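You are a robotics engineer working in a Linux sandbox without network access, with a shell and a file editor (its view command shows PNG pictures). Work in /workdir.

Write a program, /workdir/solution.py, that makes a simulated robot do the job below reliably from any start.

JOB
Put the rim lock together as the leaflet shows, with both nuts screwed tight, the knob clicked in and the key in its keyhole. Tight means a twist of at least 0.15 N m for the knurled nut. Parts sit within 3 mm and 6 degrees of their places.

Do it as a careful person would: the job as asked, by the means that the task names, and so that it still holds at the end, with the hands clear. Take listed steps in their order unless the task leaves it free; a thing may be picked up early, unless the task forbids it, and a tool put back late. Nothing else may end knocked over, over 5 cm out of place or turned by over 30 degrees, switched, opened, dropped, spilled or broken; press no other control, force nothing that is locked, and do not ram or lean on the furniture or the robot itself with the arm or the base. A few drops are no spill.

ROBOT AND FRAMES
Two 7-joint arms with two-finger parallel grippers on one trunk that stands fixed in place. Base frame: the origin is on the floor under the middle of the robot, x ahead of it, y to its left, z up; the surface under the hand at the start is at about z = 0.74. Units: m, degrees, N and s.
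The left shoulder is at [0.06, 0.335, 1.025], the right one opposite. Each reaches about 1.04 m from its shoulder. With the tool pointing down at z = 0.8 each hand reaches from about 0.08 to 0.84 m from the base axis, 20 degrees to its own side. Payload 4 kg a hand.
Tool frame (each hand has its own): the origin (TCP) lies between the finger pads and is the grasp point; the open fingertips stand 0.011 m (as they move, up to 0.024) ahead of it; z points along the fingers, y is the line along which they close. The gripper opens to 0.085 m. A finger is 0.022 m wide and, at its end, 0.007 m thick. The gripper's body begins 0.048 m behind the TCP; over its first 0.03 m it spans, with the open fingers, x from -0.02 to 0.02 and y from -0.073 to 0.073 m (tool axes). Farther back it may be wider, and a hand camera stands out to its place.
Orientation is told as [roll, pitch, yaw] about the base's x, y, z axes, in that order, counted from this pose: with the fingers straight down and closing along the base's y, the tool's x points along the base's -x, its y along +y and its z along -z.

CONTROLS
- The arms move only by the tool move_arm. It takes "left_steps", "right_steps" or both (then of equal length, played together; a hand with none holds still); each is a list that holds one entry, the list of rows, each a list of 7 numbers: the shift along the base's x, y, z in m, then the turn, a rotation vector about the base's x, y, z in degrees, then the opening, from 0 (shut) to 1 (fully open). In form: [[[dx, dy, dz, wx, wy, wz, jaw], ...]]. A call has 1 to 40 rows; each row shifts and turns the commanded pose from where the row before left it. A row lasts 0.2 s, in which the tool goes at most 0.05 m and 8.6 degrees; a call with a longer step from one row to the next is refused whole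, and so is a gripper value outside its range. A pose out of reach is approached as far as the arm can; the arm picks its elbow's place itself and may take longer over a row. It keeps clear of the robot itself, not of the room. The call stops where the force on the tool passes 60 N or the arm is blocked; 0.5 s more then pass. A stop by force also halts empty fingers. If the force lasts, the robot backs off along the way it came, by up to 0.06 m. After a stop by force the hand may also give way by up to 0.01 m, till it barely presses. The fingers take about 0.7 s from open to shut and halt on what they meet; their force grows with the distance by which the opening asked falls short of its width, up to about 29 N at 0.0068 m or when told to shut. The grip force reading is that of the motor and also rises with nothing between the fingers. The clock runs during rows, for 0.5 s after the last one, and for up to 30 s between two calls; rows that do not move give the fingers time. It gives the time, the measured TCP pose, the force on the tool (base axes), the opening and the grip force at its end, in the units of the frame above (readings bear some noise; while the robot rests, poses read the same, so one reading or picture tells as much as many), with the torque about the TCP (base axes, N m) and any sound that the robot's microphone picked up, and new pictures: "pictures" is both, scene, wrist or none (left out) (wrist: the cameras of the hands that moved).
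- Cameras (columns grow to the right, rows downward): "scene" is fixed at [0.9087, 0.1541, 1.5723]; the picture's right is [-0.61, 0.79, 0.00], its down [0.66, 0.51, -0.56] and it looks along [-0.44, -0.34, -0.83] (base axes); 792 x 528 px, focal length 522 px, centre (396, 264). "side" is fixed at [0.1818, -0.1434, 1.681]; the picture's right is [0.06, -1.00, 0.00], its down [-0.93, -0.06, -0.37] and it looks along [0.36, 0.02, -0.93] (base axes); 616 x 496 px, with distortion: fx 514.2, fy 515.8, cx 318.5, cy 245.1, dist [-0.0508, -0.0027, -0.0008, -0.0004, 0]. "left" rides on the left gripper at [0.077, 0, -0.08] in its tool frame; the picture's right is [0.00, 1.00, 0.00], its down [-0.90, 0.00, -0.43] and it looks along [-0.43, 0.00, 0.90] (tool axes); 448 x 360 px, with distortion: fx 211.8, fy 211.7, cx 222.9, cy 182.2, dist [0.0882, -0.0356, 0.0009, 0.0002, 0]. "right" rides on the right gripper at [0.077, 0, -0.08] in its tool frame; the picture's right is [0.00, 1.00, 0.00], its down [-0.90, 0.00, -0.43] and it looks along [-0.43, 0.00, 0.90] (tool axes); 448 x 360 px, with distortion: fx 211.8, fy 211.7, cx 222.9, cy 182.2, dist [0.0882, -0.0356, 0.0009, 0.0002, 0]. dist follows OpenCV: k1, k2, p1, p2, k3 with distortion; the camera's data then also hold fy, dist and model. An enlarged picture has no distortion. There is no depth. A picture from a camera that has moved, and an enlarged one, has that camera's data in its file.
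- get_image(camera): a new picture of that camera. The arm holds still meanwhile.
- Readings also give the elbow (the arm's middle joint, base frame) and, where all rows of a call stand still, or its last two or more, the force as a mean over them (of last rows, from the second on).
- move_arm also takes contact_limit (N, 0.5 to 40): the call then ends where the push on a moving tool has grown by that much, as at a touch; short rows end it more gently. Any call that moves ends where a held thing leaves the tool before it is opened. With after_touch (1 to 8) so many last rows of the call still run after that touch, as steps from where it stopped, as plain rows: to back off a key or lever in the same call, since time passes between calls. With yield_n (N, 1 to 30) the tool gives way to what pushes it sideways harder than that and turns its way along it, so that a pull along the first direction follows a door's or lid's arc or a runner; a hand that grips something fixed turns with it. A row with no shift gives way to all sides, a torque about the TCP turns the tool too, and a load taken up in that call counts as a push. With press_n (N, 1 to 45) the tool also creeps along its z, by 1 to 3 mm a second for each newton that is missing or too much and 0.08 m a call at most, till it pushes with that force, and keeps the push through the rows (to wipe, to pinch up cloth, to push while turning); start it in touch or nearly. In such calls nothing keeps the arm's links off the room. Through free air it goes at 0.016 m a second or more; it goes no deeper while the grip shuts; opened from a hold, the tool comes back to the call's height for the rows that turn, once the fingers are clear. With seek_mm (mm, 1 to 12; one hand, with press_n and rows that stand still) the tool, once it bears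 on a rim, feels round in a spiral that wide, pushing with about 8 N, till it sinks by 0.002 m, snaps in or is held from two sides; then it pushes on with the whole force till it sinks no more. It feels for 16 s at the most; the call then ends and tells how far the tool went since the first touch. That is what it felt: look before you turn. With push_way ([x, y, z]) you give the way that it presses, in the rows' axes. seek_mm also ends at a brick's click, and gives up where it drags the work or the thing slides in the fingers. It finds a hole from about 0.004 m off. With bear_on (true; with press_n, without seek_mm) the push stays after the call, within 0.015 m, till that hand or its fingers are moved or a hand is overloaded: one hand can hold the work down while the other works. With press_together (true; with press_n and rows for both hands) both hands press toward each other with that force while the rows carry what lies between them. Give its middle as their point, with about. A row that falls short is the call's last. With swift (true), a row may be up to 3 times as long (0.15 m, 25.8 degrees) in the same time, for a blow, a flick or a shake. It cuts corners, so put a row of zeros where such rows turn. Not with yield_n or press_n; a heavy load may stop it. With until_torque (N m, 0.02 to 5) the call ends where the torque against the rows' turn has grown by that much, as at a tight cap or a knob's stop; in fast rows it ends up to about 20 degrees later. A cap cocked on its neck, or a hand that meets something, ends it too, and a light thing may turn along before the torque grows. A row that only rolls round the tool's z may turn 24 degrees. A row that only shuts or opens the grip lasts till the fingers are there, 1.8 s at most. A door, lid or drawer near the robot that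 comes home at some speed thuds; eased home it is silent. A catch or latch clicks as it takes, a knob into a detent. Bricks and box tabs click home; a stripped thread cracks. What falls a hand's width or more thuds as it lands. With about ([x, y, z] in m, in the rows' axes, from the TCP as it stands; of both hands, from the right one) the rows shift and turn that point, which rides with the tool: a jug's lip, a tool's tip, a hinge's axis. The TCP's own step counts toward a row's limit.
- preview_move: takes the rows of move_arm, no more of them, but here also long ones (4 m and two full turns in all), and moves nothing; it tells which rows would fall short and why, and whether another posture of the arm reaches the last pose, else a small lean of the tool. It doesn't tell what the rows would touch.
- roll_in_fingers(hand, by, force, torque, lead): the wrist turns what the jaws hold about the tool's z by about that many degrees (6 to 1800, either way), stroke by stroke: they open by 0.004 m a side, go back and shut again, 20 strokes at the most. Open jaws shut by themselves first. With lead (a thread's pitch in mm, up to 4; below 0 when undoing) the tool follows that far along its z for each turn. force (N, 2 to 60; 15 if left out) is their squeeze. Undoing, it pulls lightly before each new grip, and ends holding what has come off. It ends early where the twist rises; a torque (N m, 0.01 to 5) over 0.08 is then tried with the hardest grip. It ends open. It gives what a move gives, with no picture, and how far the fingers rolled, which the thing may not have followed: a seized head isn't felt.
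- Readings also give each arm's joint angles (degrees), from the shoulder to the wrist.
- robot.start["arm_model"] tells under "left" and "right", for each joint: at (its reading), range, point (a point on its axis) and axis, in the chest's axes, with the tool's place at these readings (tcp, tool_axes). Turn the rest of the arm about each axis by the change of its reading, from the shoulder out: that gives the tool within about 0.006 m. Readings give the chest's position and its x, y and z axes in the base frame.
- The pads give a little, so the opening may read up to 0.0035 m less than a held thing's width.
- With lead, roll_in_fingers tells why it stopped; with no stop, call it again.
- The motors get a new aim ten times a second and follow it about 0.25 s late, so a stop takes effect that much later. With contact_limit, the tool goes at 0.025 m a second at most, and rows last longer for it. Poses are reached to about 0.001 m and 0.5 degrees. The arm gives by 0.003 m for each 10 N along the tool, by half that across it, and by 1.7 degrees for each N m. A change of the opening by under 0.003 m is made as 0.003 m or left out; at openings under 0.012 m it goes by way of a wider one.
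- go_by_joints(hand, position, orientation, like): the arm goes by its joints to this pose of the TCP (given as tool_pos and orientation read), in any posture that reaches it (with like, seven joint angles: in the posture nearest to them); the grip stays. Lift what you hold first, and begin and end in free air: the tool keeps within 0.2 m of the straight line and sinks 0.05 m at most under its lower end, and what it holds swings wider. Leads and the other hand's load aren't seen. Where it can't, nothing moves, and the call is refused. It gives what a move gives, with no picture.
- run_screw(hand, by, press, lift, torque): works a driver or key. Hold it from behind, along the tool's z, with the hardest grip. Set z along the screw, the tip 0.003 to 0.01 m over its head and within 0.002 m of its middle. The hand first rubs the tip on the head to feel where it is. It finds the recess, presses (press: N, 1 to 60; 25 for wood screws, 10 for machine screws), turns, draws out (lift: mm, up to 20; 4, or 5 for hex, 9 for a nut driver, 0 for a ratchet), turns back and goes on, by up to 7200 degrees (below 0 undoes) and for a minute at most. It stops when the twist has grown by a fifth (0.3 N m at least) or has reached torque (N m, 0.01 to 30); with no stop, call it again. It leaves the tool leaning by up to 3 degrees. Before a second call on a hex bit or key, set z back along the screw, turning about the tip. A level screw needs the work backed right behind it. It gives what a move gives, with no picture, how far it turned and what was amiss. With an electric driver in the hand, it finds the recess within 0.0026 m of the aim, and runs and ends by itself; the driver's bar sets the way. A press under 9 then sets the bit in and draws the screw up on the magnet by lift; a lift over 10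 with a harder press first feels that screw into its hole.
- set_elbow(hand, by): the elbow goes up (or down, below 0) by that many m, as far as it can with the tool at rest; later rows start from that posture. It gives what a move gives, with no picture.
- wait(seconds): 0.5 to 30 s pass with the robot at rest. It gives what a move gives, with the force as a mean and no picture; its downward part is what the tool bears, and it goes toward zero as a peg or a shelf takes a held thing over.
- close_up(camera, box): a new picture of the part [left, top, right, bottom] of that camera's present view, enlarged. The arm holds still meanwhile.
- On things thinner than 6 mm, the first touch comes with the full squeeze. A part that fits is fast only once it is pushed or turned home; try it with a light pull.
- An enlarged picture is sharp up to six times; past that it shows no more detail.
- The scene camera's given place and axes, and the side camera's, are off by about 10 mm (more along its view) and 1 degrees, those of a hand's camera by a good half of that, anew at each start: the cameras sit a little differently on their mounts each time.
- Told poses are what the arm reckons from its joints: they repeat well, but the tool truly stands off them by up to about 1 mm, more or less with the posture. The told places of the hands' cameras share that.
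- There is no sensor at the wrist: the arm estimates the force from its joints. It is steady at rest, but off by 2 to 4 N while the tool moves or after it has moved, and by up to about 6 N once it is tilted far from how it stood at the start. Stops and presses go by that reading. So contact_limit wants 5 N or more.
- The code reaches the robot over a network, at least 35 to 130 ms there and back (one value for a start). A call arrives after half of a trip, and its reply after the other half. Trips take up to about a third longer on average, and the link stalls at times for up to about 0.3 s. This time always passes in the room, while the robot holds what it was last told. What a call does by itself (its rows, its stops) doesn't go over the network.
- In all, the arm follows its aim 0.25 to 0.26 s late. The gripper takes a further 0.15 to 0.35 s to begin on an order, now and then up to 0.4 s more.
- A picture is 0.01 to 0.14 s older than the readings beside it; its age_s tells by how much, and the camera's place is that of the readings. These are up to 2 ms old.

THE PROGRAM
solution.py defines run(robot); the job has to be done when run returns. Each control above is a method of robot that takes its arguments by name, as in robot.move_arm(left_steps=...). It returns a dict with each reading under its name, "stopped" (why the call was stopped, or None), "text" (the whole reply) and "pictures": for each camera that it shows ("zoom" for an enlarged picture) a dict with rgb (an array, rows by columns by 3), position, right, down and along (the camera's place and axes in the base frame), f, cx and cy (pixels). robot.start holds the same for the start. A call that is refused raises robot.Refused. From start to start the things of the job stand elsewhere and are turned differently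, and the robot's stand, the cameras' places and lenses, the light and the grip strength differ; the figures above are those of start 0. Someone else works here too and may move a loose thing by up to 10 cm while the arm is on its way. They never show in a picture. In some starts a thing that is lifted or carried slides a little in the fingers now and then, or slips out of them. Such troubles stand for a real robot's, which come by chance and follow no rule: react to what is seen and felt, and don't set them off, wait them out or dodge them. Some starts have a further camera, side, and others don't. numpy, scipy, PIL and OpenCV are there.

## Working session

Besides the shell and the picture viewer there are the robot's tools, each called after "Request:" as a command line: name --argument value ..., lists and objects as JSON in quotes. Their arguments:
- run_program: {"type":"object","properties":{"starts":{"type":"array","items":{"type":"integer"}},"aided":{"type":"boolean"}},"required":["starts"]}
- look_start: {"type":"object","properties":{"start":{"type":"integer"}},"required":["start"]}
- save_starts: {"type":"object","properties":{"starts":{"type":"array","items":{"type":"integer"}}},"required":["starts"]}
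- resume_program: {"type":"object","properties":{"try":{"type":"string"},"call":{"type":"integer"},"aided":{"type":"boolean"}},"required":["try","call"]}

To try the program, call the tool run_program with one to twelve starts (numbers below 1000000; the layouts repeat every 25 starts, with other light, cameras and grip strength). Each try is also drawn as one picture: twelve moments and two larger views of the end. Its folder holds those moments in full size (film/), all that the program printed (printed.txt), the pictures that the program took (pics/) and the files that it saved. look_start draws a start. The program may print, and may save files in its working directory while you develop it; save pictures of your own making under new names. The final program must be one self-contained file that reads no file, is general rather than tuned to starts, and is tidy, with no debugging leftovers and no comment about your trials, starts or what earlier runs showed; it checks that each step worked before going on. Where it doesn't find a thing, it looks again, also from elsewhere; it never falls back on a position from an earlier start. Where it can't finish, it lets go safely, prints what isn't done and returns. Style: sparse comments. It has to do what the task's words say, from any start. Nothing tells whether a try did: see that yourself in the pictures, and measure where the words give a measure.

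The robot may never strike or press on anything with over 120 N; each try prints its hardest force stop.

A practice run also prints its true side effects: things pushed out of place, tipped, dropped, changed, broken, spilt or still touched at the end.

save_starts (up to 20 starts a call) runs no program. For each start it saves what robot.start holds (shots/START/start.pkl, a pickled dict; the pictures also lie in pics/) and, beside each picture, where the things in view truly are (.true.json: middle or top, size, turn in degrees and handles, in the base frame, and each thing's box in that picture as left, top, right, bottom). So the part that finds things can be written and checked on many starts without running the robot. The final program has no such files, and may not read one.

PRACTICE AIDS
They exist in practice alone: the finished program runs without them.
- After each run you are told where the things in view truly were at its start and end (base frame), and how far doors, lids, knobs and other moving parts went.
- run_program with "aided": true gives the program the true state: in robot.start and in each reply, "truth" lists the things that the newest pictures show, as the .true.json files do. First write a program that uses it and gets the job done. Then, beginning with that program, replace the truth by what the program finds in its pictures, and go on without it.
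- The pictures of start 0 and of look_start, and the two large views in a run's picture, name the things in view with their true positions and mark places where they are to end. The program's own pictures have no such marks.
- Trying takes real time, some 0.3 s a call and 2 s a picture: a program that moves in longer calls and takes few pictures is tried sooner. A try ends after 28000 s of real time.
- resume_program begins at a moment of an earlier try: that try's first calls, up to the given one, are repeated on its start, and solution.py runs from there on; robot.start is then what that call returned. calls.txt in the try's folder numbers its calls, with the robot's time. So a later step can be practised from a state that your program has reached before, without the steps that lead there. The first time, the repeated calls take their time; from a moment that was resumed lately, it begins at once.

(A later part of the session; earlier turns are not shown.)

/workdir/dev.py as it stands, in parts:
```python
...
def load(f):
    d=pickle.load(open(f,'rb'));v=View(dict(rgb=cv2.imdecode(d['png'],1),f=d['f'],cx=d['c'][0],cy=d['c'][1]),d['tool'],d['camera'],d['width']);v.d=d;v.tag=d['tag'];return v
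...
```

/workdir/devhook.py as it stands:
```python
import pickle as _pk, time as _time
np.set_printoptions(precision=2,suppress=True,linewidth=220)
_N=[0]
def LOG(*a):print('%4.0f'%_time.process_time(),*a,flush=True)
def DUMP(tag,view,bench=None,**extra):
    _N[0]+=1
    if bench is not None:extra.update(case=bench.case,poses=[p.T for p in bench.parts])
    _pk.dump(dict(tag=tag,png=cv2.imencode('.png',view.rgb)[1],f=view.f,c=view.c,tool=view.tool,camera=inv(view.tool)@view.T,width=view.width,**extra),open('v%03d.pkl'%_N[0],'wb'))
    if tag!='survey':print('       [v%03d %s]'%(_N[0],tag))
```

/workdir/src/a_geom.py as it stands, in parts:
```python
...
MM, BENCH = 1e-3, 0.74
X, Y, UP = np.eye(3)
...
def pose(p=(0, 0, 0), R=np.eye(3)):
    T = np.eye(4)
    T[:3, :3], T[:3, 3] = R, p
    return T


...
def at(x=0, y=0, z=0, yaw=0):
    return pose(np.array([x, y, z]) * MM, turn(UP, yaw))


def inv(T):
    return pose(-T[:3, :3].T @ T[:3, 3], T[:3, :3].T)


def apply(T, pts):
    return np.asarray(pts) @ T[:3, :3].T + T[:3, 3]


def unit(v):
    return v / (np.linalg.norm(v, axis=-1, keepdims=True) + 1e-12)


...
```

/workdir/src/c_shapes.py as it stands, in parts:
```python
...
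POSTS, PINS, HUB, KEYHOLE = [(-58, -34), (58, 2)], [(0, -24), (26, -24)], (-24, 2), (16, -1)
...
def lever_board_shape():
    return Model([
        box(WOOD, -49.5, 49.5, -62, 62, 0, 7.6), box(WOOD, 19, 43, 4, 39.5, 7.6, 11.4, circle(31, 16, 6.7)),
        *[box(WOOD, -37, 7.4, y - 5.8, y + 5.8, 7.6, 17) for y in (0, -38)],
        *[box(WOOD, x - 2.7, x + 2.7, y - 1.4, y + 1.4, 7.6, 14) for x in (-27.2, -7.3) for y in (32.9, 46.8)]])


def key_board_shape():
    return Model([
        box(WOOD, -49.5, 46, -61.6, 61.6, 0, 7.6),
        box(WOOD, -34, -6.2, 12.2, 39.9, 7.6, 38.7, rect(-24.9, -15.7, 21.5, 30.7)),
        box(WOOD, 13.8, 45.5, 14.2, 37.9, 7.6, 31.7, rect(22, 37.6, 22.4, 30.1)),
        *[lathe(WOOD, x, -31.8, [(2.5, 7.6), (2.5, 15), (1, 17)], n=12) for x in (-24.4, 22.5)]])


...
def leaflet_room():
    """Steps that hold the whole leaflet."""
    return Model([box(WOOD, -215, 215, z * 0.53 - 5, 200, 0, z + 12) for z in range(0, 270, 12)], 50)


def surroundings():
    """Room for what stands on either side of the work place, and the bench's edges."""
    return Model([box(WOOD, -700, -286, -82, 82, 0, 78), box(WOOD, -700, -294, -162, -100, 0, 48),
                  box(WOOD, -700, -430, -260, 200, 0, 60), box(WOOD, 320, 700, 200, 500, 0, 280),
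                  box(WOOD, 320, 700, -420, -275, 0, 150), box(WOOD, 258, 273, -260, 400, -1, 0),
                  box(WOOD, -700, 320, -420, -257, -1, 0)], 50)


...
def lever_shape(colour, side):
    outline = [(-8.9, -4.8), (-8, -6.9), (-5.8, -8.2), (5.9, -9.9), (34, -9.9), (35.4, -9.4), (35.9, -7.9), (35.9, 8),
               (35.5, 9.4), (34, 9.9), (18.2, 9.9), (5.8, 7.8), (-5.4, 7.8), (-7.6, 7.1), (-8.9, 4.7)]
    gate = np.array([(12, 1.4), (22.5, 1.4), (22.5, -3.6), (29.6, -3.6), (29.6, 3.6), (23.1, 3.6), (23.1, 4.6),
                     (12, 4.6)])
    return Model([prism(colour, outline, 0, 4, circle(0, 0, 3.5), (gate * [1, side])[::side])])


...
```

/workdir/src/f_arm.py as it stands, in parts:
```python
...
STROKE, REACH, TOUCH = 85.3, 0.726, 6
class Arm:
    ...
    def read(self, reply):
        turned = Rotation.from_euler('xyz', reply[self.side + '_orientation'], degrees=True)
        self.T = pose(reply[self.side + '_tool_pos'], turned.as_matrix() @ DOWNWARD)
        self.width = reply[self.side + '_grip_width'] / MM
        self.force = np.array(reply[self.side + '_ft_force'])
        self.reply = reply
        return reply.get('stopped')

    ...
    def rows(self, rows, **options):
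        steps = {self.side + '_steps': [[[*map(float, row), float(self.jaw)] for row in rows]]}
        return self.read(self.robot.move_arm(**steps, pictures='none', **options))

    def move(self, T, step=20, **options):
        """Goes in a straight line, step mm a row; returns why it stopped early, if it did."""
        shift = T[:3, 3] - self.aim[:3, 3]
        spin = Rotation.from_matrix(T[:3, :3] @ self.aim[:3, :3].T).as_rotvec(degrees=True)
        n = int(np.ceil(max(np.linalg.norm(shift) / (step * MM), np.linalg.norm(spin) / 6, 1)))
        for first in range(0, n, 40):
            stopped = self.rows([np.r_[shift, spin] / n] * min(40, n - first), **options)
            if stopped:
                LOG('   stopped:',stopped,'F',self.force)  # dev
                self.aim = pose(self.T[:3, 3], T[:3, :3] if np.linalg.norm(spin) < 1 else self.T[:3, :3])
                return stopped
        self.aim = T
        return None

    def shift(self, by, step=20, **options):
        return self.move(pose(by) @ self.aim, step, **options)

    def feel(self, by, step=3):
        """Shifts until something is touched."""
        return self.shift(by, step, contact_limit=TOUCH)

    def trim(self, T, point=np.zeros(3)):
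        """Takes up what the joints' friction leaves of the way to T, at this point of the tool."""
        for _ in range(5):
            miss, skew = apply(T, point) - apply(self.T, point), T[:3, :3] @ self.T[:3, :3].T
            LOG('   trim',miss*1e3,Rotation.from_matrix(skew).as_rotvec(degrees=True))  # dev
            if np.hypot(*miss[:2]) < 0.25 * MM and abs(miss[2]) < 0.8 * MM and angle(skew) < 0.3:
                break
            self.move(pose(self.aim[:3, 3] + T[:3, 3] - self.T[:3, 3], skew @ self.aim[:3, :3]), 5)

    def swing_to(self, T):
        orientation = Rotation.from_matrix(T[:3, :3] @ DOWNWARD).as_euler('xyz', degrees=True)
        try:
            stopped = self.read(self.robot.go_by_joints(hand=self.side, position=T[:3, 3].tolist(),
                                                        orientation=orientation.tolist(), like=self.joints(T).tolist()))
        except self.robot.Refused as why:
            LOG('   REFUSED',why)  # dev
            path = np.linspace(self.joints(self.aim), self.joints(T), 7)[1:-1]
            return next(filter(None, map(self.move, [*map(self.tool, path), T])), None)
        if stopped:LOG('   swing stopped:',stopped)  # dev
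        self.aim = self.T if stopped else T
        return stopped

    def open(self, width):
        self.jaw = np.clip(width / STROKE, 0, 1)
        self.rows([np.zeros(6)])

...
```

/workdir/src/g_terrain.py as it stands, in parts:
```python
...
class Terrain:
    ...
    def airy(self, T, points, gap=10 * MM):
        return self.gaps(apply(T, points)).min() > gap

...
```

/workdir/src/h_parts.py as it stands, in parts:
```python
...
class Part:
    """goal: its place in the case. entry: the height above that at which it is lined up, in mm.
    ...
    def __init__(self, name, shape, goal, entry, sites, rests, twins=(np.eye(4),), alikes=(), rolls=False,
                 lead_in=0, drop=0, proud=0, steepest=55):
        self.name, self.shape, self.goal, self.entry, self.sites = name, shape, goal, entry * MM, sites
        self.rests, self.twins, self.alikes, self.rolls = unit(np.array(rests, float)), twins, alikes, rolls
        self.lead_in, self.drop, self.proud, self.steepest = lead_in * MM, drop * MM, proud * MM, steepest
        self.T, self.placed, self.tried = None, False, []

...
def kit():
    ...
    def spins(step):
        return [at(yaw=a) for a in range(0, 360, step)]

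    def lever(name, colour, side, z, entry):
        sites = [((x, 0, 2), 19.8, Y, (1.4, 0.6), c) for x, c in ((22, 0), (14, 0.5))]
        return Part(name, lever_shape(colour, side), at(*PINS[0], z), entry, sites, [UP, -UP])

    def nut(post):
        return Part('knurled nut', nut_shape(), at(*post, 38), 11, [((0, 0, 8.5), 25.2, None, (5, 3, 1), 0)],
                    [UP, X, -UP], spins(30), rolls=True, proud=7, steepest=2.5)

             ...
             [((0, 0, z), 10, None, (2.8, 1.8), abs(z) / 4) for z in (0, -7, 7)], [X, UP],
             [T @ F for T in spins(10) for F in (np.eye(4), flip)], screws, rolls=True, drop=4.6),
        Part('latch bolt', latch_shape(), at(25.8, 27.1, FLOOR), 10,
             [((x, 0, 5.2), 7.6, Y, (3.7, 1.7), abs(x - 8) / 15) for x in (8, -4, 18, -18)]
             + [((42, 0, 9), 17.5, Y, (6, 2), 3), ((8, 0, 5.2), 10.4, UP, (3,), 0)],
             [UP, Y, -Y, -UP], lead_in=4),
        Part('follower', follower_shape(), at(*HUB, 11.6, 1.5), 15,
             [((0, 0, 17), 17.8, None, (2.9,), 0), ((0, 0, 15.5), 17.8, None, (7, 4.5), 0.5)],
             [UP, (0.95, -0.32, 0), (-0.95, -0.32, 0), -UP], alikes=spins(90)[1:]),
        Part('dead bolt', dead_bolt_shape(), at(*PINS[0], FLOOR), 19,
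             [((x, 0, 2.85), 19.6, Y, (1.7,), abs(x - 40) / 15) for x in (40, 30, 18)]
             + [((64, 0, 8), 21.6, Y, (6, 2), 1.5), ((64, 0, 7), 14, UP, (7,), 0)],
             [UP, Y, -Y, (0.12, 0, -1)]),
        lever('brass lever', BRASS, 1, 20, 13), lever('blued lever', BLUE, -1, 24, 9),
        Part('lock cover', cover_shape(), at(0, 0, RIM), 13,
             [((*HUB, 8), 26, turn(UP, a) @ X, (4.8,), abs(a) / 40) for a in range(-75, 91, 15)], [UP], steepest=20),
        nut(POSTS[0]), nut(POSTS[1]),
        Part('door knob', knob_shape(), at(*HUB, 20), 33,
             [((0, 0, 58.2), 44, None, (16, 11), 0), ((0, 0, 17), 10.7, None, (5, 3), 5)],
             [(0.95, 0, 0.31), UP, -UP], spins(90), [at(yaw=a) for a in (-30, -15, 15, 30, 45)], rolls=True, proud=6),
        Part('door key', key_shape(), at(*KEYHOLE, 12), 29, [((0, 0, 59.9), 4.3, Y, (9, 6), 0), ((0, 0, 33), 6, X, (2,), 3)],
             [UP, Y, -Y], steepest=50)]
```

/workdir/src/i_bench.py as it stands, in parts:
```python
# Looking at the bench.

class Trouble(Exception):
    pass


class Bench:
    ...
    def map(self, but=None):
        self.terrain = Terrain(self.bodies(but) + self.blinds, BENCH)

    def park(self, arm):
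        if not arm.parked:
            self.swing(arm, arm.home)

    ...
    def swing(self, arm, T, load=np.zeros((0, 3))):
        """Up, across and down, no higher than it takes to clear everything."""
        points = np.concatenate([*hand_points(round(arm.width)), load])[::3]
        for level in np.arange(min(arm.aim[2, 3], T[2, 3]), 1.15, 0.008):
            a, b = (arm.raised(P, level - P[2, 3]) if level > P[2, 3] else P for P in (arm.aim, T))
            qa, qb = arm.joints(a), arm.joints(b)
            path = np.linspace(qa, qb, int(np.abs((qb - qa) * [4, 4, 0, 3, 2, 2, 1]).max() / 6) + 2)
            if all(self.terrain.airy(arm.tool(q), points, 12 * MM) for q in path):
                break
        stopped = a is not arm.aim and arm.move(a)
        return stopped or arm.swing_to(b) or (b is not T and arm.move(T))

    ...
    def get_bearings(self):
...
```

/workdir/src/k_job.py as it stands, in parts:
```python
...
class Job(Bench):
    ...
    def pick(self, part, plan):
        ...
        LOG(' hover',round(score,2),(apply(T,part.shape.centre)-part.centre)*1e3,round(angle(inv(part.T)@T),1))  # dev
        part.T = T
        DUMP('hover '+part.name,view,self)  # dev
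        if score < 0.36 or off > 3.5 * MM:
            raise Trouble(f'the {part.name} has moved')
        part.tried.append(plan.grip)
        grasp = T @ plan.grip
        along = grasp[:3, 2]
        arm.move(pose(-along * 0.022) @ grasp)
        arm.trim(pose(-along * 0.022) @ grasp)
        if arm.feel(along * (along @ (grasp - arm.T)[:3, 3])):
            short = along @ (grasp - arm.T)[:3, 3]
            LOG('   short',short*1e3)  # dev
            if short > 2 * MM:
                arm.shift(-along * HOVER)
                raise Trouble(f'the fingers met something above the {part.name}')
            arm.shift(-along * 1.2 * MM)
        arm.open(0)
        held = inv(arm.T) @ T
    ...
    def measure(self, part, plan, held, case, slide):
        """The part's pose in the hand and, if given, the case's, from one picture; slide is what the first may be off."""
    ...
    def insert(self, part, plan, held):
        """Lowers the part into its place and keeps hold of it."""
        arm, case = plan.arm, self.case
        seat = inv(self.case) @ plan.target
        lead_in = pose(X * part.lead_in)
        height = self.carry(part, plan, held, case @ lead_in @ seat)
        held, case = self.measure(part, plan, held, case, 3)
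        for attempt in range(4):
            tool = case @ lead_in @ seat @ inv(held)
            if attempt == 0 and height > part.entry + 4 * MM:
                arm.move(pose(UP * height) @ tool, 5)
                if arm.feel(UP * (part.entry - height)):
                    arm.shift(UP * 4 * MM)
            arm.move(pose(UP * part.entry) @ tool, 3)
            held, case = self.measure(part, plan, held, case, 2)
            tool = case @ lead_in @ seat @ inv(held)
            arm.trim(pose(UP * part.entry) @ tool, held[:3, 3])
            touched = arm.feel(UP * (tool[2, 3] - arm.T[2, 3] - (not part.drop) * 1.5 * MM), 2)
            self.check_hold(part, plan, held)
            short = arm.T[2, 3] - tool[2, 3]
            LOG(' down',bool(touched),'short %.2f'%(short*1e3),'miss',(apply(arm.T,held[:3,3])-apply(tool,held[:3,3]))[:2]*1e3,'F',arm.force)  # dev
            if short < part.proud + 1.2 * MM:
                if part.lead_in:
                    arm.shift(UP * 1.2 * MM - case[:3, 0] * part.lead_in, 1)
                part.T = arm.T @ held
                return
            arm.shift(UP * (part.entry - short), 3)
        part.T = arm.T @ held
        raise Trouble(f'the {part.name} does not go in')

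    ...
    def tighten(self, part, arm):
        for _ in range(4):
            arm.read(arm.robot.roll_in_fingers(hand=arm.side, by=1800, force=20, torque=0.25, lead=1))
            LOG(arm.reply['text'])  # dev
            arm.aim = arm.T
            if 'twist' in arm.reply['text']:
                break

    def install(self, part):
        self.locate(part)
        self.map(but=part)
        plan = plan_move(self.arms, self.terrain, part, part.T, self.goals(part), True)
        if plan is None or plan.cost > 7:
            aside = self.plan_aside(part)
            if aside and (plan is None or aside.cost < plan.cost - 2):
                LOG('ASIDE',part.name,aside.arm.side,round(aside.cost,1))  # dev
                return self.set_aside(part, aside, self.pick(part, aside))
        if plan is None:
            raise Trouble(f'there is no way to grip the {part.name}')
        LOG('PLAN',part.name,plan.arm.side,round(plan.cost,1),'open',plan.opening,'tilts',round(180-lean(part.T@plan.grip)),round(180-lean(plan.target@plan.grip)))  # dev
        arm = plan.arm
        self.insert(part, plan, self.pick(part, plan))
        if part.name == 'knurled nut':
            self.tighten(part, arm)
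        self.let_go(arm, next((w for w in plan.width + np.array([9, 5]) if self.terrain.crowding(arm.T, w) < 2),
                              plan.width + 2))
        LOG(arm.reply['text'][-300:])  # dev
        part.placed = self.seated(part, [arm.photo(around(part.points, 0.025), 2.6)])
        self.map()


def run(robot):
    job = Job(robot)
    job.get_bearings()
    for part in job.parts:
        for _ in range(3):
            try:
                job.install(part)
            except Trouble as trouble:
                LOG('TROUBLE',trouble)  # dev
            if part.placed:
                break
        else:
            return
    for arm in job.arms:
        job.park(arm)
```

View /workdir/tmp/a.png

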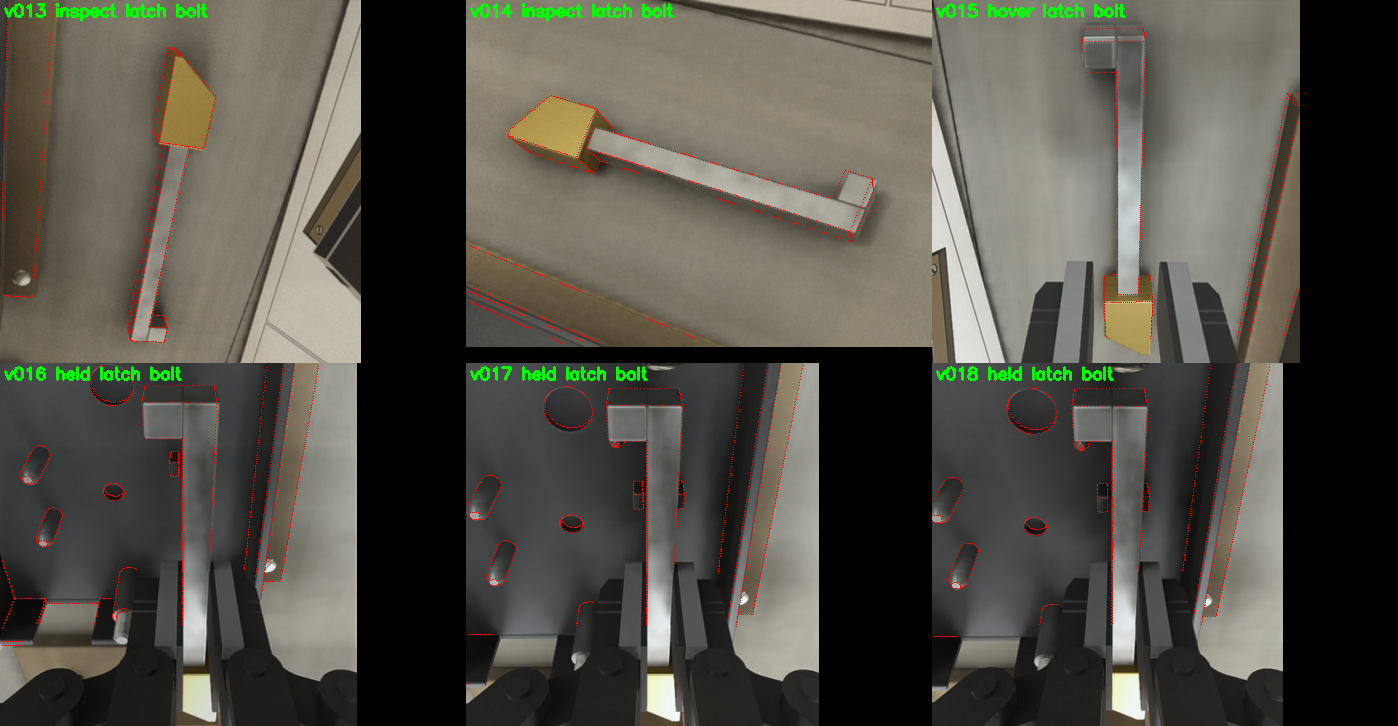

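```bash
cd /workdir; python3 - <<'E'
import re
def sub(f,a,b,n=1):
    s=open(f).read();assert a in s,(f,a);open(f,'w').write(s.replace(a,b) if n==0 else s.replace(a,b,n))
f='src/f_arm.py'
s=open(f).read()
i=s.index('    def move(self');j=s.index('    def swing_to')
s=s[:i]+'''    def move(self, T, step=20, **options):
        """Goes in a straight line, step mm a row; returns why it stopped early, if it did."""
        shift = T[:3, 3] - self.aim[:3, 3]
        spin = Rotation.from_matrix(T[:3, :3] @ self.aim[:3, :3].T).as_rotvec(degrees=True)
        n = int(np.ceil(max(np.linalg.norm(shift) / (step * MM), np.linalg.norm(spin) / 6, 1)))
        for first in range(0, n, 40):
            stopped = self.rows([np.r_[shift, spin] / n] * min(40, n - first), **options)
            if stopped:
                LOG('   stopped:',stopped[:100],'F',self.force)  # dev
                along = unit(shift) * (unit(shift) @ (self.T - T)[:3, 3])
                self.aim = pose(along) @ T if "row's line" in stopped and np.linalg.norm(spin) < 0.1 else self.T
                return stopped
        self.aim = T
        return None

    def shift(self, by, step=20, **options):
        return self.move(pose(by) @ self.aim, step, **options)

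    def feel(self, by, step=3):
        """Shifts until something is touched."""
        return self.shift(by, step, contact_limit=TOUCH)

    def trim(self, T, point):
        """The tool moves in steps of a millimetre; a slight lean takes up what that leaves at this point of it."""
        lever = self.T[:3, :3] @ point
        miss = (apply(T, point) - apply(self.T, point)) * [1, 1, 0]
        LOG('   trim',miss*1e3)  # dev
        if np.linalg.norm(miss) > 0.25 * MM:
            spin = np.cross(UP, miss) / min(lever[2], -0.02)
            spin *= min(1, np.radians(1.1) / np.linalg.norm(spin))
            self.move(pose(self.aim[:3, 3], Rotation.from_rotvec(spin).as_matrix() @ self.T[:3, :3]))

    def press(self, force, rows=10, **options):
        """Bears down with this force."""
        stopped = self.rows([np.zeros(6)] * rows, press_n=force, push_way=[0, 0, -1], **options)
        LOG('   press',stopped,self.force,(self.T-self.aim)[:3,3]*1e3,self.reply['text'][:400])  # dev
        self.aim = self.T
        return stopped

'''+s[j:]
open(f,'w').write(s)

f='src/k_job.py'
sub(f,'''        arm.move(pose(-along * 0.022) @ grasp)
        arm.trim(pose(-along * 0.022) @ grasp)
        if arm.feel(along * (along @ (grasp - arm.T)[:3, 3])):''','''        arm.move(pose(-along * 0.022) @ grasp)
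        if arm.feel(along * 0.0223):''')
sub(f,'''            arm.move(pose(UP * part.entry) @ tool, 3)
            held, case = self.measure(part, plan, held, case, 2)
            tool = case @ lead_in @ seat @ inv(held)
            arm.trim(pose(UP * part.entry) @ tool, held[:3, 3])
            touched = arm.feel(UP * (tool[2, 3] - arm.T[2, 3] - (not part.drop) * 1.5 * MM), 2)
''','''            arm.move(pose(UP * part.entry) @ tool, 3)
            held, case = self.measure(part, plan, held, case, 2)
            tool = case @ lead_in @ seat @ inv(held)
            arm.move(pose(UP * part.entry) @ tool, 3)
            if part.steepest > 5:
                arm.trim(pose(UP * part.entry) @ tool, held[:3, 3])
            touched = arm.feel(-UP * (part.entry + (not part.drop) * 1.5 * MM), 2)
''')
sub(f,'short < part.proud + 1.2 * MM','short < part.proud')
f='src/h_parts.py'
sub(f,'drop=0, proud=0,','drop=0, proud=3.5,')
sub(f,'''(1.4, 0.6), c) for x, c in ((22, 0), (14, 0.5))]
        return Part(name, lever_shape(colour, side), at(*PINS[0], z), entry, sites, [UP, -UP])''','''(3, 1.4), c) for x, c in ((22, 0), (14, 0.5))]
        return Part(name, lever_shape(colour, side), at(*PINS[0], z), entry, sites, [UP, -UP], drop=1.5)''')
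sub(f,'proud=7,','proud=8.2,')
sub(f,'alikes=spins(90)[1:])','alikes=spins(90)[1:], proud=1.7)')
sub(f,'proud=6)','proud=7)')
f='src/i_bench.py'
sub(f,'''            if all(self.terrain.airy(arm.tool(q), points, 12 * MM) for q in path):''','''            if all(self.terrain.airy(P, points, 12 * MM) and apply(P, points)[:, 2].min() > BENCH + LOWEST
                   for P in map(arm.tool, path)):''')
sub(f,'''# Looking at the bench.
''','''# Looking at the bench.

LOWEST = 48 * MM

''')
E
cat >> devhook.py <<'E'
import os as _os
class _Count:
    def __init__(s,r,n=0):s._r=r;s.n=n;s.start=r.start;s.Refused=r.Refused
    def __getattr__(s,k):
        f=getattr(s._r,k)
        def g(**kw):
            s.n+=1;r=f(**kw)
            t=r.get('text','')
            for l in t.split('\n'):
                if 'sound' in l.lower() or 'heard' in l.lower():LOG('   SOUND',s.n,l[:200])
            return r
        return g
def SAVE(job,tag):
    r=job.arms[0].robot
    LOG('== SAVE',tag,'call',r.n,'clock',job.arms[0].reply.get('clock'),job.arms[1].reply.get('clock'))
    st={k:v for k,v in r.start.items() if k!='pictures'};st['pictures']={k:dict(v,rgb=np.zeros(v['rgb'].shape,'u1')) for k,v in r.start['pictures'].items() if k in('left','right')}
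    _pk.dump(dict(start=st,case=job.case,fix=[T for _,T in job.fixtures],blinds=[T for _,T in job.blinds],parts=[(p.T,p.placed) for p in job.parts],arms=[(a.camera,a.T,a.aim,a.jaw,a.width) for a in job.arms]),open('s%04d.pkl'%r.n,'wb'))
def RESTORE(robot,f):
    d=_pk.load(open(f,'rb'));robot.start=d['start'];job=Job(robot);job.case=d['case']
    job.fixtures=list(zip([job.case_shape,lever_board_shape(),key_board_shape()],d['fix']))
    job.blinds=[(leaflet_room(),T) for T in d['blinds'][:-1]]+[(surroundings(),job.case)]
    for p,(T,pl) in zip(job.parts,d['parts']):p.T,p.placed=T,pl
    for a,x in zip(job.arms,d['arms']):a.camera,a.T,a.aim,a.jaw,a.width=x
    job.map();return job
E
python3 - <<'E'
f='/workdir/src/k_job.py'
s=open(f).read()
i=s.index('def run(robot)')
s=s[:i]+'''def run(robot):
    robot=_Count(robot)  # dev
    job=RESTORE(robot,RESUME) if 'RESUME' in globals() else None  # dev
    if job:return job.assemble()  # dev
    job = Job(robot)
    job.get_bearings()
    job.assemble()
'''
i=s.index('\n\ndef run(robot)')
s=s[:i]+'''
    def assemble(self):
        for part in self.parts:
            for _ in range(4):
                if part.placed:
                    break
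                SAVE(self,part.name)  # dev
                try:
                    self.install(part)
                except Trouble as trouble:
                    LOG('TROUBLE',trouble)  # dev
                    if 'go in' in str(trouble):return  # dev
            if not part.placed:
                return
        for arm in self.arms:
            self.park(arm)
'''+s[i:]
s=s.replace("        LOG(arm.reply['text'][-300:])  # dev\n","")
s=s.replace("            LOG(arm.reply['text'])  # dev\n","            LOG(arm.reply['text'][:900])  # dev\n")
open(f,'w').write(s)
E
./build devhook.py
```

```text
1559 solution.py
```

Request:
run_program --starts '[0,6,3,8]'

```text
start 0: the program ran to its end; ended at 1183 s after 686 calls; force stops 0; side effects: lock knob is still touched; picture: runs/014_start0/film.png
truly, at the start (base frame, m): latch bolt middle [0.448, -0.353, 0.747], turned 67.0 degrees; latch spring middle [0.717, -0.184, 0.745], turned 94.0 degrees; follower middle [0.512, -0.215, 0.75], turned -131.0 degrees; dead bolt middle [0.42, -0.192, 0.747], turned -15.0 degrees; brass lever middle [0.569, 0.051, 0.759], turned -90.0 degrees; blued lever middle [0.607, 0.051, 0.759], turned -90.0 degrees; lock cover middle [0.429, 0.002, 0.747], turned -94.0 degrees; door key middle [0.633, -0.333, 0.784], turned -90.0 degrees; knurled nut middle [0.492, -0.121, 0.746], turned -84.0 degrees; knurled nut middle [0.731, -0.323, 0.746], turned 116.0 degrees; door knob middle [0.745, 0.007, 0.755], turned -20.0 degrees; door board middle [0.562, 0.22, 0.781], turned -90.0 degrees; door board middle [0.602, 0.22, 0.781], turned -90.0 degrees; oak peg middle [0.47, 0.183, 0.767], turned -90.0 degrees; oak peg middle [0.47, 0.221, 0.767], turned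 -90.0 degrees; door board middle [0.642, 0.22, 0.781], turned -90.0 degrees
truly, at the end (base frame, m): latch bolt middle [0.633, -0.164, 0.762], turned -90.0 degrees; latch spring middle [0.634, -0.084, 0.76], turned 90.0 degrees; follower middle [0.614, -0.116, 0.762], turned -88.0 degrees; dead bolt middle [0.583, -0.172, 0.762], turned -90.0 degrees; brass lever middle [0.584, -0.153, 0.762], turned -90.0 degrees; blued lever middle [0.583, -0.153, 0.766], turned -90.0 degrees; lock cover middle [0.607, -0.14, 0.783], turned -90.0 degrees; door key middle [0.633, -0.333, 0.784], turned -90.0 degrees; knurled nut middle [0.609, -0.198, 0.784], turned -142.0 degrees; knurled nut middle [0.573, -0.082, 0.784], turned 108.0 degrees; door knob middle [0.61, -0.117, 0.828], turned 111.0 degrees; lock leaflet middle [0.911, -0.152, 0.873], turned -94.0 degrees; door stile middle [0.427, 0.54, 0.76], turned -90.0 degrees; oak peg middle [0.47, 0.183, 0.767], turned -90.0 degrees; door board middle [0.602, 0.22, 0.781], turned -90.0 degrees; door board middle [0.642, 0.22, 0.781], turned -90.0 degrees
  0.27 -0.05  0.03  0.05 -0.11]
       [v082 held door knob]
 115    trim [-0.04  0.08  0.  ]
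 115    stopped: stopped in row 18 (right hand): the force on the tool changed by as much as was asked; the commanded F [0.7 0.5 1.3]
 115  down True short 1.94 miss [0.34 0.42] F [0.7 0.5 1.3]
       [v083 seated door knob]
 115  misfit door knob [-0.82  0.51  2.16] 0.3
 115  seated 0.68
 115 == SAVE door knob call 631 clock 381.7 1115.2
 118  inspect door knob 0.62 [0.59 0.58 0.32 0.31 0.33] [-24.32   2.67  57.82] moved [ 0.16 -0.51 -0.34] up [ 0.01 -0.01  1.  ]
       [v084 inspect door knob]
       [v085 inspect door knob]
 118 PLAN door knob right 0.1 open 53.0 tilts 1 0
 118  hover 0.6 [-0.08  0.08  0.77] 0.7
       [v086 hover door knob]
 118  closed 43.7 44.0 [ 0.22 -0.21  0.13  0.12 -0.05 -0.04]
 118  held [0.43 0.47] [-0.09 -0.69  0.46] [ 1.51  0.19 -3.26]
 119  case 0.58 [-0.3   0.19 -0.06  0.07  0.09  0.13]
       [v087 held door knob]
 119  held [0.5  0.51] [ 0.11 -0.02  0.05] [ 0.09  0.27 -0.19]
 119  case 0.59 [-0.22 -0.17 -0.06 -0.01  0.08 -0.07]
       [v088 held door knob]
 119    trim [-0.17 -0.   -0.  ]
 119    stopped: stopped in row 15 (right hand): the force on the tool changed by as much as was asked; the commanded F [0.2 0.6 1.6]
 119  down True short 10.01 miss [-0.18  1.35] F [0.2 0.6 1.6]
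 119  held [0.48 0.48] [ 0.08  0.04 -0.01] [-0.11  0.2  -0.1 ]
 119  case 0.55 [0.05 0.48 0.05 0.09 0.05 0.04]
       [v089 held door knob]
 119    trim [ 0.24  0.05 -0.  ]
 119    stopped: stopped in row 15 (right hand): the force on the tool changed by as much as was asked; the commanded F [ 0.3 -0.5  1.5]
 119  down True short 10.15 miss [0.01 1.36] F [ 0.3 -0.5  1.5]
 119  held [0.48 0.5 ] [ 0.04 -0.   -0.  ] [-0.08  0.14 -3.32]
 119  case 0.59 [ 0.06 -0.21 -0.12 -0.01  0.05 -0.09]
       [v090 held door knob]
 119    trim [-0.72 -0.05 -0.  ]
 119    stopped: stopped in row 15 (right hand): the force on the tool changed by as much as was asked; the commanded F [1.8 0.6 1.5]
 119  down True short 9.86 miss [-0.08  1.22] F [1.8 0.6 1.5]
 120  held [0.52 0.54] [ 0.03 -0.   -0.04] [-0.01  0.04 -0.25]
 120  case 0.6 [ 0.02 -0.08 -0.15 -0.02  0.04 -0.02]
       [v091 held door knob]
 120    trim [-0.54 -0.1   0.  ]
 120    stopped: stopped in row 15 (right hand): the force on the tool changed by as much as was asked; the commanded F [-0.2  0.4  2.7]
 120  down True short 10.34 miss [0.06 0.3 ] F [-0.2  0.4  2.7]
 120 TROUBLE the door knob does not go in

start 6: the program ran to its end; ended at 356 s after 249 calls; force stops 0; side effects: lock latch is still touched; picture: runs/014_start6/film.png
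truly, at the start (base frame, m): latch bolt middle [0.673, 0.037, 0.747], turned 91.0 degrees; latch spring middle [0.67, 0.308, 0.745], turned 104.0 degrees; follower middle [0.414, -0.052, 0.75], turned 78.0 degrees; dead bolt middle [0.388, 0.101, 0.747], turned 137.0 degrees; brass lever middle [0.519, 0.251, 0.759], turned -90.0 degrees; blued lever middle [0.557, 0.251, 0.759], turned -90.0 degrees; lock cover middle [0.402, 0.26, 0.747], turned -112.0 degrees; door key middle [0.583, -0.133, 0.784], turned -90.0 degrees; knurled nut middle [0.664, 0.165, 0.746], turned 41.0 degrees; knurled nut middle [0.386, -0.097, 0.746], turned -123.0 degrees; door knob middle [0.674, -0.152, 0.755], turned 96.0 degrees; door board middle [0.512, 0.42, 0.781], turned -90.0 degrees; door board middle [0.552, 0.42, 0.781], turned -90.0 degrees; door board middle [0.592, 0.42, 0.781], turned -90.0 degrees; door board middle [0.632, 0.42, 0.781], turned -90.0 degrees; oak peg middle [0.42, 0.383, 0.767], turned -90.0 degrees
truly, at the end (base frame, m): latch bolt middle [0.582, 0.032, 0.768], turned -90.0 degrees; latch spring middle [0.583, 0.112, 0.76], turned 90.0 degrees; follower middle [0.414, -0.052, 0.75], turned 78.0 degrees; dead bolt middle [0.388, 0.101, 0.747], turned 137.0 degrees; brass lever middle [0.519, 0.251, 0.759], turned -90.0 degrees; blued lever middle [0.557, 0.251, 0.759], turned -90.0 degrees; lock cover middle [0.402, 0.26, 0.747], turned -112.0 degrees; door key middle [0.583, -0.133, 0.784], turned -90.0 degrees; knurled nut middle [0.664, 0.165, 0.746], turned 41.0 degrees; knurled nut middle [0.386, -0.097, 0.746], turned -123.0 degrees; door knob middle [0.674, -0.152, 0.755], turned 96.0 degrees; lock leaflet middle [0.823, 0.048, 0.873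], turned -86.0 degrees; setting plate middle [0.494, -0.6, 0.761], turned -90.0 degrees; drum clamp plate middle [0.494, -0.652, 0.762], turned -90.0 degrees; door board middle [0.592, 0.42, 0.781], turned -90.0 degrees; door board middle [0.552, 0.42, 0.781], turned -90.0 degrees
  0.    0.1 ]
       [v017 held latch spring]
  86    trim [ 0.32 -0.02 -0.  ]
  86  down False short -0.82 miss [-0.25  0.07] F [-1.2 -1.4  0.2]
       [v018 seated latch spring]
  88  misfit latch spring [ 2.04 -0.47  0.01] 0.7
  88  seated 0.67
  88 == SAVE latch bolt call 192 clock 284.4 136.6
  90        0 [0.39 0.14] 0.39
  90        1 [0.25 0.13] 0.25
  90        2 [0.25 0.27] 0.27
  91        3 [0.37 0.14] 0.37
  91  inspect latch bolt 0.48 [0.48 0.4  0.29 0.32 0.37] [ 22.26 117.16  10.49] moved [1.25 1.27 3.48] up [0.01 0.01 1.  ]
       [v019 inspect latch bolt]
       [v020 inspect latch bolt]
  91 PLAN latch bolt left 2.5 open 16.6 tilts 1 0
  91  hover 0.55 [ 0.51  0.21 -0.19] 0.6
       [v021 hover latch bolt]
  91  closed 8.1 7.6 [-0.78  0.01  0.58 -0.18  0.11 -0.2 ]
  91  held [0.44 0.49] [-0.18  0.73 -0.15] [-2.   -0.92 -0.01]
  91  case 0.5 [ 0.21  0.57  0.36  0.02  0.1  -0.34]
       [v022 held latch bolt]
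  92  held [0.49 0.49] [-0.05 -0.14 -0.13] [ 0.04 -0.22  0.13]
  92  case 0.56 [-0.05  0.1   0.16  0.03  0.04 -0.1 ]
       [v023 held latch bolt]
  92    trim [-0.06  0.34  0.  ]
  92    stopped: stopped in row 6 (left hand): the force on the tool changed by as much as was asked; the commanded p F [-0.7  1.3  1.6]
  92  down True short 3.84 miss [ 0.06 -0.18] F [-0.7  1.3  1.6]
  92  held [0.56 0.52] [0.06 0.09 0.09] [ 0.19 -1.18 -0.14]
  92  case 0.59 [0.18 0.09 0.13 0.03 0.04 0.01]
       [v024 held latch bolt]
  92    trim [ 0.48  0.42 -0.  ]
  92    stopped: stopped in row 6 (left hand): the force on the tool changed by as much as was asked; the commanded p F [-1.3 -0.2 -1.2]
  92  down True short 4.48 miss [-0.25  0.92] F [-1.3 -0.2 -1.2]
  92  held [0.49 0.5 ] [-0.   -0.04 -0.15] [-0.31  1.02  0.03]
  92  case 0.57 [-0.19 -0.31 -0.14  0.04  0.1   0.11]
       [v025 held latch bolt]
  92    trim [-0.35  0.04 -0.  ]
  92    stopped: stopped in row 4 (left hand): the force on the tool changed by as much as was asked; the commanded p F [-1.1 -0.4  0.5]
  92  down True short 10.83 miss [0.23 0.11] F [-1.1 -0.4  0.5]
  93  held [0.5  0.51] [ 0.03 -0.17 -0.07] [-0.08  0.05  0.24]
  93  case 0.61 [-0.22  0.04  0.29  0.04  0.02 -0.02]
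       [v026 held latch bolt]
  93    trim [-0.31  0.19 -0.  ]
  93    stopped: stopped in row 6 (left hand): the force on the tool changed by as much as was asked; the commanded p F [-0.2  0.4  1.1]
  93  down True short 3.51 miss [ 0.16 -0.34] F [-0.2  0.4  1.1]
  93 TROUBLE the latch bolt does not go in

start 3: the program ran to its end; ended at 368 s after 256 calls; force stops 0; side effects: lock follower is still touched; picture: runs/014_start3/film.png
truly, at the start (base frame, m): latch bolt middle [0.521, 0.022, 0.747], turned 84.0 degrees; latch spring middle [0.729, 0.237, 0.745], turned 0.0 degrees; follower middle [0.742, 0.038, 0.75], turned 133.0 degrees; dead bolt middle [0.514, -0.215, 0.747], turned 170.0 degrees; brass lever middle [0.57, 0.2, 0.759], turned -90.0 degrees; blued lever middle [0.608, 0.2, 0.759], turned -90.0 degrees; lock cover middle [0.438, 0.205, 0.747], turned 42.0 degrees; door key middle [0.633, -0.184, 0.784], turned -90.0 degrees; knurled nut middle [0.429, -0.095, 0.746], turned -41.0 degrees; knurled nut middle [0.66, -0.107, 0.754], turned 17.0 degrees; door knob middle [0.738, 0.172, 0.755], turned 54.0 degrees; oak peg middle [0.47, 0.333, 0.767], turned -90.0 degrees; oak peg middle [0.47, 0.371, 0.767], turned -90.0 degrees; door board middle [0.562, 0.37, 0.781], turned -90.0 degrees; oak peg middle [0.47, 0.409, 0.767], turned -90.0 degrees; door board middle [0.602, 0.37, 0.781], turned -90.0 degrees
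truly, at the end (base frame, m): latch bolt middle [0.632, -0.015, 0.762], turned -90.0 degrees; latch spring middle [0.634, 0.064, 0.76], turned -90.0 degrees; follower middle [0.614, 0.034, 0.776], turned -88.0 degrees; dead bolt middle [0.514, -0.215, 0.747], turned 170.0 degrees; brass lever middle [0.57, 0.2, 0.759], turned -90.0 degrees; blued lever middle [0.608, 0.2, 0.759], turned -90.0 degrees; lock cover middle [0.438, 0.205, 0.747], turned 42.0 degrees; door key middle [0.633, -0.184, 0.784], turned -90.0 degrees; knurled nut middle [0.429, -0.095, 0.746], turned -41.0 degrees; knurled nut middle [0.66, -0.107, 0.754], turned 17.0 degrees; door knob middle [0.738, 0.172, 0.755], turned 54.0 degrees; lock leaflet middle [0.904, 0.029, 0.873], turned -98.0 degrees; oak peg middle [0.47, 0.333, 0.767], turned -90.0 degrees; door board middle [0.602, 0.37, 0.781], turned -90.0 degrees; door board middle [0.642, 0.37, 0.781], turned -90.0 degrees; door board middle [0.562, 0.37, 0.781], turned -90.0 degrees
0.3   0.08  0.03  0.06 -0.14]
       [v016 held latch bolt]
  74  held [0.79 0.8 ] [-0.02  0.05 -0.13] [-0.06 -0.18 -0.04]
  74  case 0.72 [ 0.24 -0.03 -0.14  0.02  0.09  0.04]
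       [v017 held latch bolt]
  74    trim [-0.15 -0.33 -0.  ]
  74  down False short 2.05 miss [-0.18 -0.7 ] F [-0.3  1.2  4.4]
       [v018 seated latch bolt]
  75  misfit latch bolt [ 0.77 -0.62  0.16] 0.3
  75  seated 0.82
  75 == SAVE follower call 203 clock 298.5 151.1
  76  inspect follower 0.71 [0.7  0.71 0.57 0.71 0.56] [-27.89 135.15  11.14] moved [-0.22  0.46  2.05] up [ 0.01 -0.    1.  ]
       [v019 inspect follower]
       [v020 inspect follower]
  76 PLAN follower left 0.9 open 26.8 tilts 9 9
  76  hover 0.81 [-0.12 -0.26  0.06] 0.9
       [v021 hover follower]
  76  closed 17.5 17.8 [-0.4  -0.16  0.59 -0.13 -0.07  0.08]
  76  held [0.77 0.79] [0.14 0.32 0.19] [0.32 0.21 0.1 ]
  76  case 0.75 [ 0.93  0.33 -0.36  0.02 -0.03 -0.  ]
       [v022 held follower]
  76  held [0.78 0.78] [-0.03  0.    0.08] [0.15 0.12 0.  ]
  76  case 0.75 [-0.24  0.25  0.01  0.01 -0.02 -0.02]
       [v023 held follower]
  76    trim [ 0.33 -0.21 -0.  ]
  76    stopped: stopped in row 9 (left hand): the force on the tool changed by as much as was asked; the commanded p F [ 1.  -1.1  0.8]
  76  down True short 1.79 miss [ 0.27 -0.06] F [ 1.  -1.1  0.8]
  76  held [0.8  0.79] [ 0.03 -0.01  0.05] [ 0.09  0.41 -0.01]
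  77  case 0.75 [ 0.23 -0.33  0.04  0.01 -0.02  0.07]
       [v024 held follower]
  77    trim [-0.54  0.21  0.  ]
  77    stopped: stopped in row 9 (left hand): the force on the tool changed by as much as was asked; the commanded p F [ 0.6 -0.2  1.3]
  77  down True short 1.92 miss [-0.41  0.38] F [ 0.6 -0.2  1.3]
  77  held [0.79 0.79] [-0.02 -0.02  0.06] [ 0.07  0.12 -0.04]
  77  case 0.76 [-0.01  0.2   0.08  0.01  0.04  0.01]
       [v025 held follower]
  77    trim [ 0.74 -0.31  0.  ]
  77    stopped: stopped in row 9 (left hand): the force on the tool changed by as much as was asked; the commanded p F [0.6 1.2 1.9]
  77  down True short 1.77 miss [0.56 0.27] F [0.6 1.2 1.9]
  77  held [0.8 0.8] [ 0.07 -0.    0.  ] [ 0.    0.38 -0.07]
  77  case 0.77 [-0.02 -0.23 -0.21 -0.04  0.03  0.01]
       [v026 held follower]
  77    trim [ 0.15 -0.27 -0.  ]
  77    stopped: stopped in row 9 (left hand): the force on the tool changed by as much as was asked; the commanded p F [1.6 0.8 0.1]
  77  down True short 1.78 miss [0.25 0.5 ] F [1.6 0.8 0.1]
  77 TROUBLE the follower does not go in

start 8: the program ran to its end; ended at 1164 s after 684 calls; force stops 0; side effects: lock knob is still touched; picture: runs/014_start8/film.png
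truly, at the start (base frame, m): latch bolt middle [0.568, -0.367, 0.747], turned -179.0 degrees; latch spring middle [0.583, -0.06, 0.745], turned 70.0 degrees; follower middle [0.529, -0.055, 0.75], turned -13.0 degrees; dead bolt middle [0.585, -0.131, 0.747], turned -151.0 degrees; brass lever middle [0.669, 0.051, 0.759], turned -90.0 degrees; blued lever middle [0.707, 0.051, 0.759], turned -90.0 degrees; lock cover middle [0.545, 0.065, 0.747], turned -47.0 degrees; door key middle [0.733, -0.333, 0.784], turned -90.0 degrees; knurled nut middle [0.598, -0.307, 0.746], turned 148.0 degrees; knurled nut middle [0.808, -0.236, 0.746], turned -28.0 degrees; door knob middle [0.844, 0.003, 0.755], turned -29.0 degrees; oak peg middle [0.57, 0.183, 0.767], turned -90.0 degrees; oak peg middle [0.57, 0.221, 0.767], turned -90.0 degrees; oak peg middle [0.57, 0.259, 0.767], turned -90.0 degrees; door board middle [0.662, 0.22, 0.781], turned -90.0 degrees; door board middle [0.702, 0.22, 0.781], turned -90.0 degrees
truly, at the end (base frame, m): latch bolt middle [0.733, -0.164, 0.762], turned -90.0 degrees; latch spring middle [0.734, -0.085, 0.76], turned 89.0 degrees; follower middle [0.714, -0.116, 0.762], turned -91.0 degrees; dead bolt middle [0.683, -0.173, 0.762], turned -90.0 degrees; brass lever middle [0.684, -0.153, 0.762], turned -90.0 degrees; blued lever middle [0.684, -0.153, 0.766], turned -90.0 degrees; lock cover middle [0.707, -0.14, 0.783], turned -90.0 degrees; door key middle [0.733, -0.333, 0.784], turned -90.0 degrees; knurled nut middle [0.673, -0.082, 0.784], turned 150.0 degrees; knurled nut middle [0.709, -0.198, 0.784], turned 19.0 degrees; door knob middle [0.708, -0.116, 0.83], turned 69.0 degrees; lock leaflet middle [1.013, -0.133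, 0.873], turned -91.0 degrees; oak peg middle [0.57, 0.183, 0.767], turned -90.0 degrees; door board middle [0.702, 0.22, 0.781], turned -90.0 degrees; door board middle [0.742, 0.22, 0.781], turned -90.0 degrees; door board middle [0.662, 0.22, 0.781], turned -90.0 degrees
0    stopped: stopped in row 18 (left hand): the force on the tool changed by as much as was asked; the commanded  F [ 0.  -0.1  3.8]
 100  down True short 1.65 miss [ 0.46 -0.33] F [ 0.  -0.1  3.8]
       [v080 seated door knob]
 101  misfit door knob [-0.57  0.25  2.52] 0.5
 101  seated 0.68
 101 == SAVE door knob call 623 clock 1099.0 1058.5
 104        0 [0.22 0.14] 0.22
 105        1 [0.48 0.18] 0.52
 106        2 [0.09 0.06] 0.11
 107  inspect door knob 0.52 [0.5  0.32 0.26 0.3  0.37] [-25.14   1.93  58.22] moved [-0.32  0.57 -0.3 ] up [0.05 0.   1.  ]
       [v081 inspect door knob]
       [v082 inspect door knob]
 107 PLAN door knob right 0.6 open 53.0 tilts 7 9
 107  hover 0.61 [-0.06  0.24  0.49] 0.8
       [v083 hover door knob]
 107  closed 43.1 44.0 [ 0.28 -0.08  0.26 -0.17  0.12  0.14]
 108  held [0.49 0.53] [ 1.87 -0.66  1.26] [0.93 4.72 0.12]
 108  case 0.61 [-0.32  0.35 -0.54 -0.06  0.01 -0.33]
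       [v084 held door knob]
 108  held [0.44 0.44] [-0.02  0.04 -0.08] [-0.14  0.02 -0.05]
 108  case 0.48 [ 0.07 -0.34  0.15  0.01  0.01 -0.08]
       [v085 held door knob]
 108    trim [-0.64 -0.34 -0.  ]
 108    stopped: stopped in row 5 (right hand): the force on the tool changed by as much as was asked; the commanded  F [-0.2 -0.5  1.7]
 108  down True short 30.29 miss [-0.24 -0.26] F [-0.2 -0.5  1.7]
 108  held [0.43 0.4 ] [-0.08  0.14 -0.03] [-0.35 -0.22  0.06]
 108  case 0.49 [ 0.2  -0.13  0.27 -0.03  0.01  0.13]
       [v086 held door knob]
 108    trim [-0.05  0.08  0.  ]
 108    stopped: stopped in row 5 (right hand): the force on the tool changed by as much as was asked; the commanded  F [0.5 0.7 0.8]
 108  down True short 29.74 miss [0.03 0.  ] F [0.5 0.7 0.8]
 109  held [0.47 0.48] [-0.04  0.04 -0.04] [-0.11 -0.09  0.09]
 109  case 0.56 [-0.29  0.1   0.33 -0.03 -0.    0.11]
       [v087 held door knob]
 109    trim [0.35 0.4  0.  ]
 109    stopped: stopped in row 7 (right hand): the force on the tool changed by as much as was asked; the commanded  F [-0.1 -0.2  0.3]
 109  down True short 28.25 miss [1.11 0.66] F [-0.1 -0.2  0.3]
 109  held [0.44 0.44] [ 0.07 -0.02  0.  ] [0.06 0.12 0.03]
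 109  case 0.42 [ 0.19 -0.06  0.22 -0.15  0.02 -0.16]
       [v088 held door knob]
 109    trim [-0.02 -0.3   0.  ]
 109    stopped: stopped in row 5 (right hand): the force on the tool changed by as much as was asked; the commanded  F [1.7 0.9 0. ]
 109  down True short 29.23 miss [0.22 0.3 ] F [1.7 0.9 0. ]
 109 TROUBLE the door knob does not go in
```

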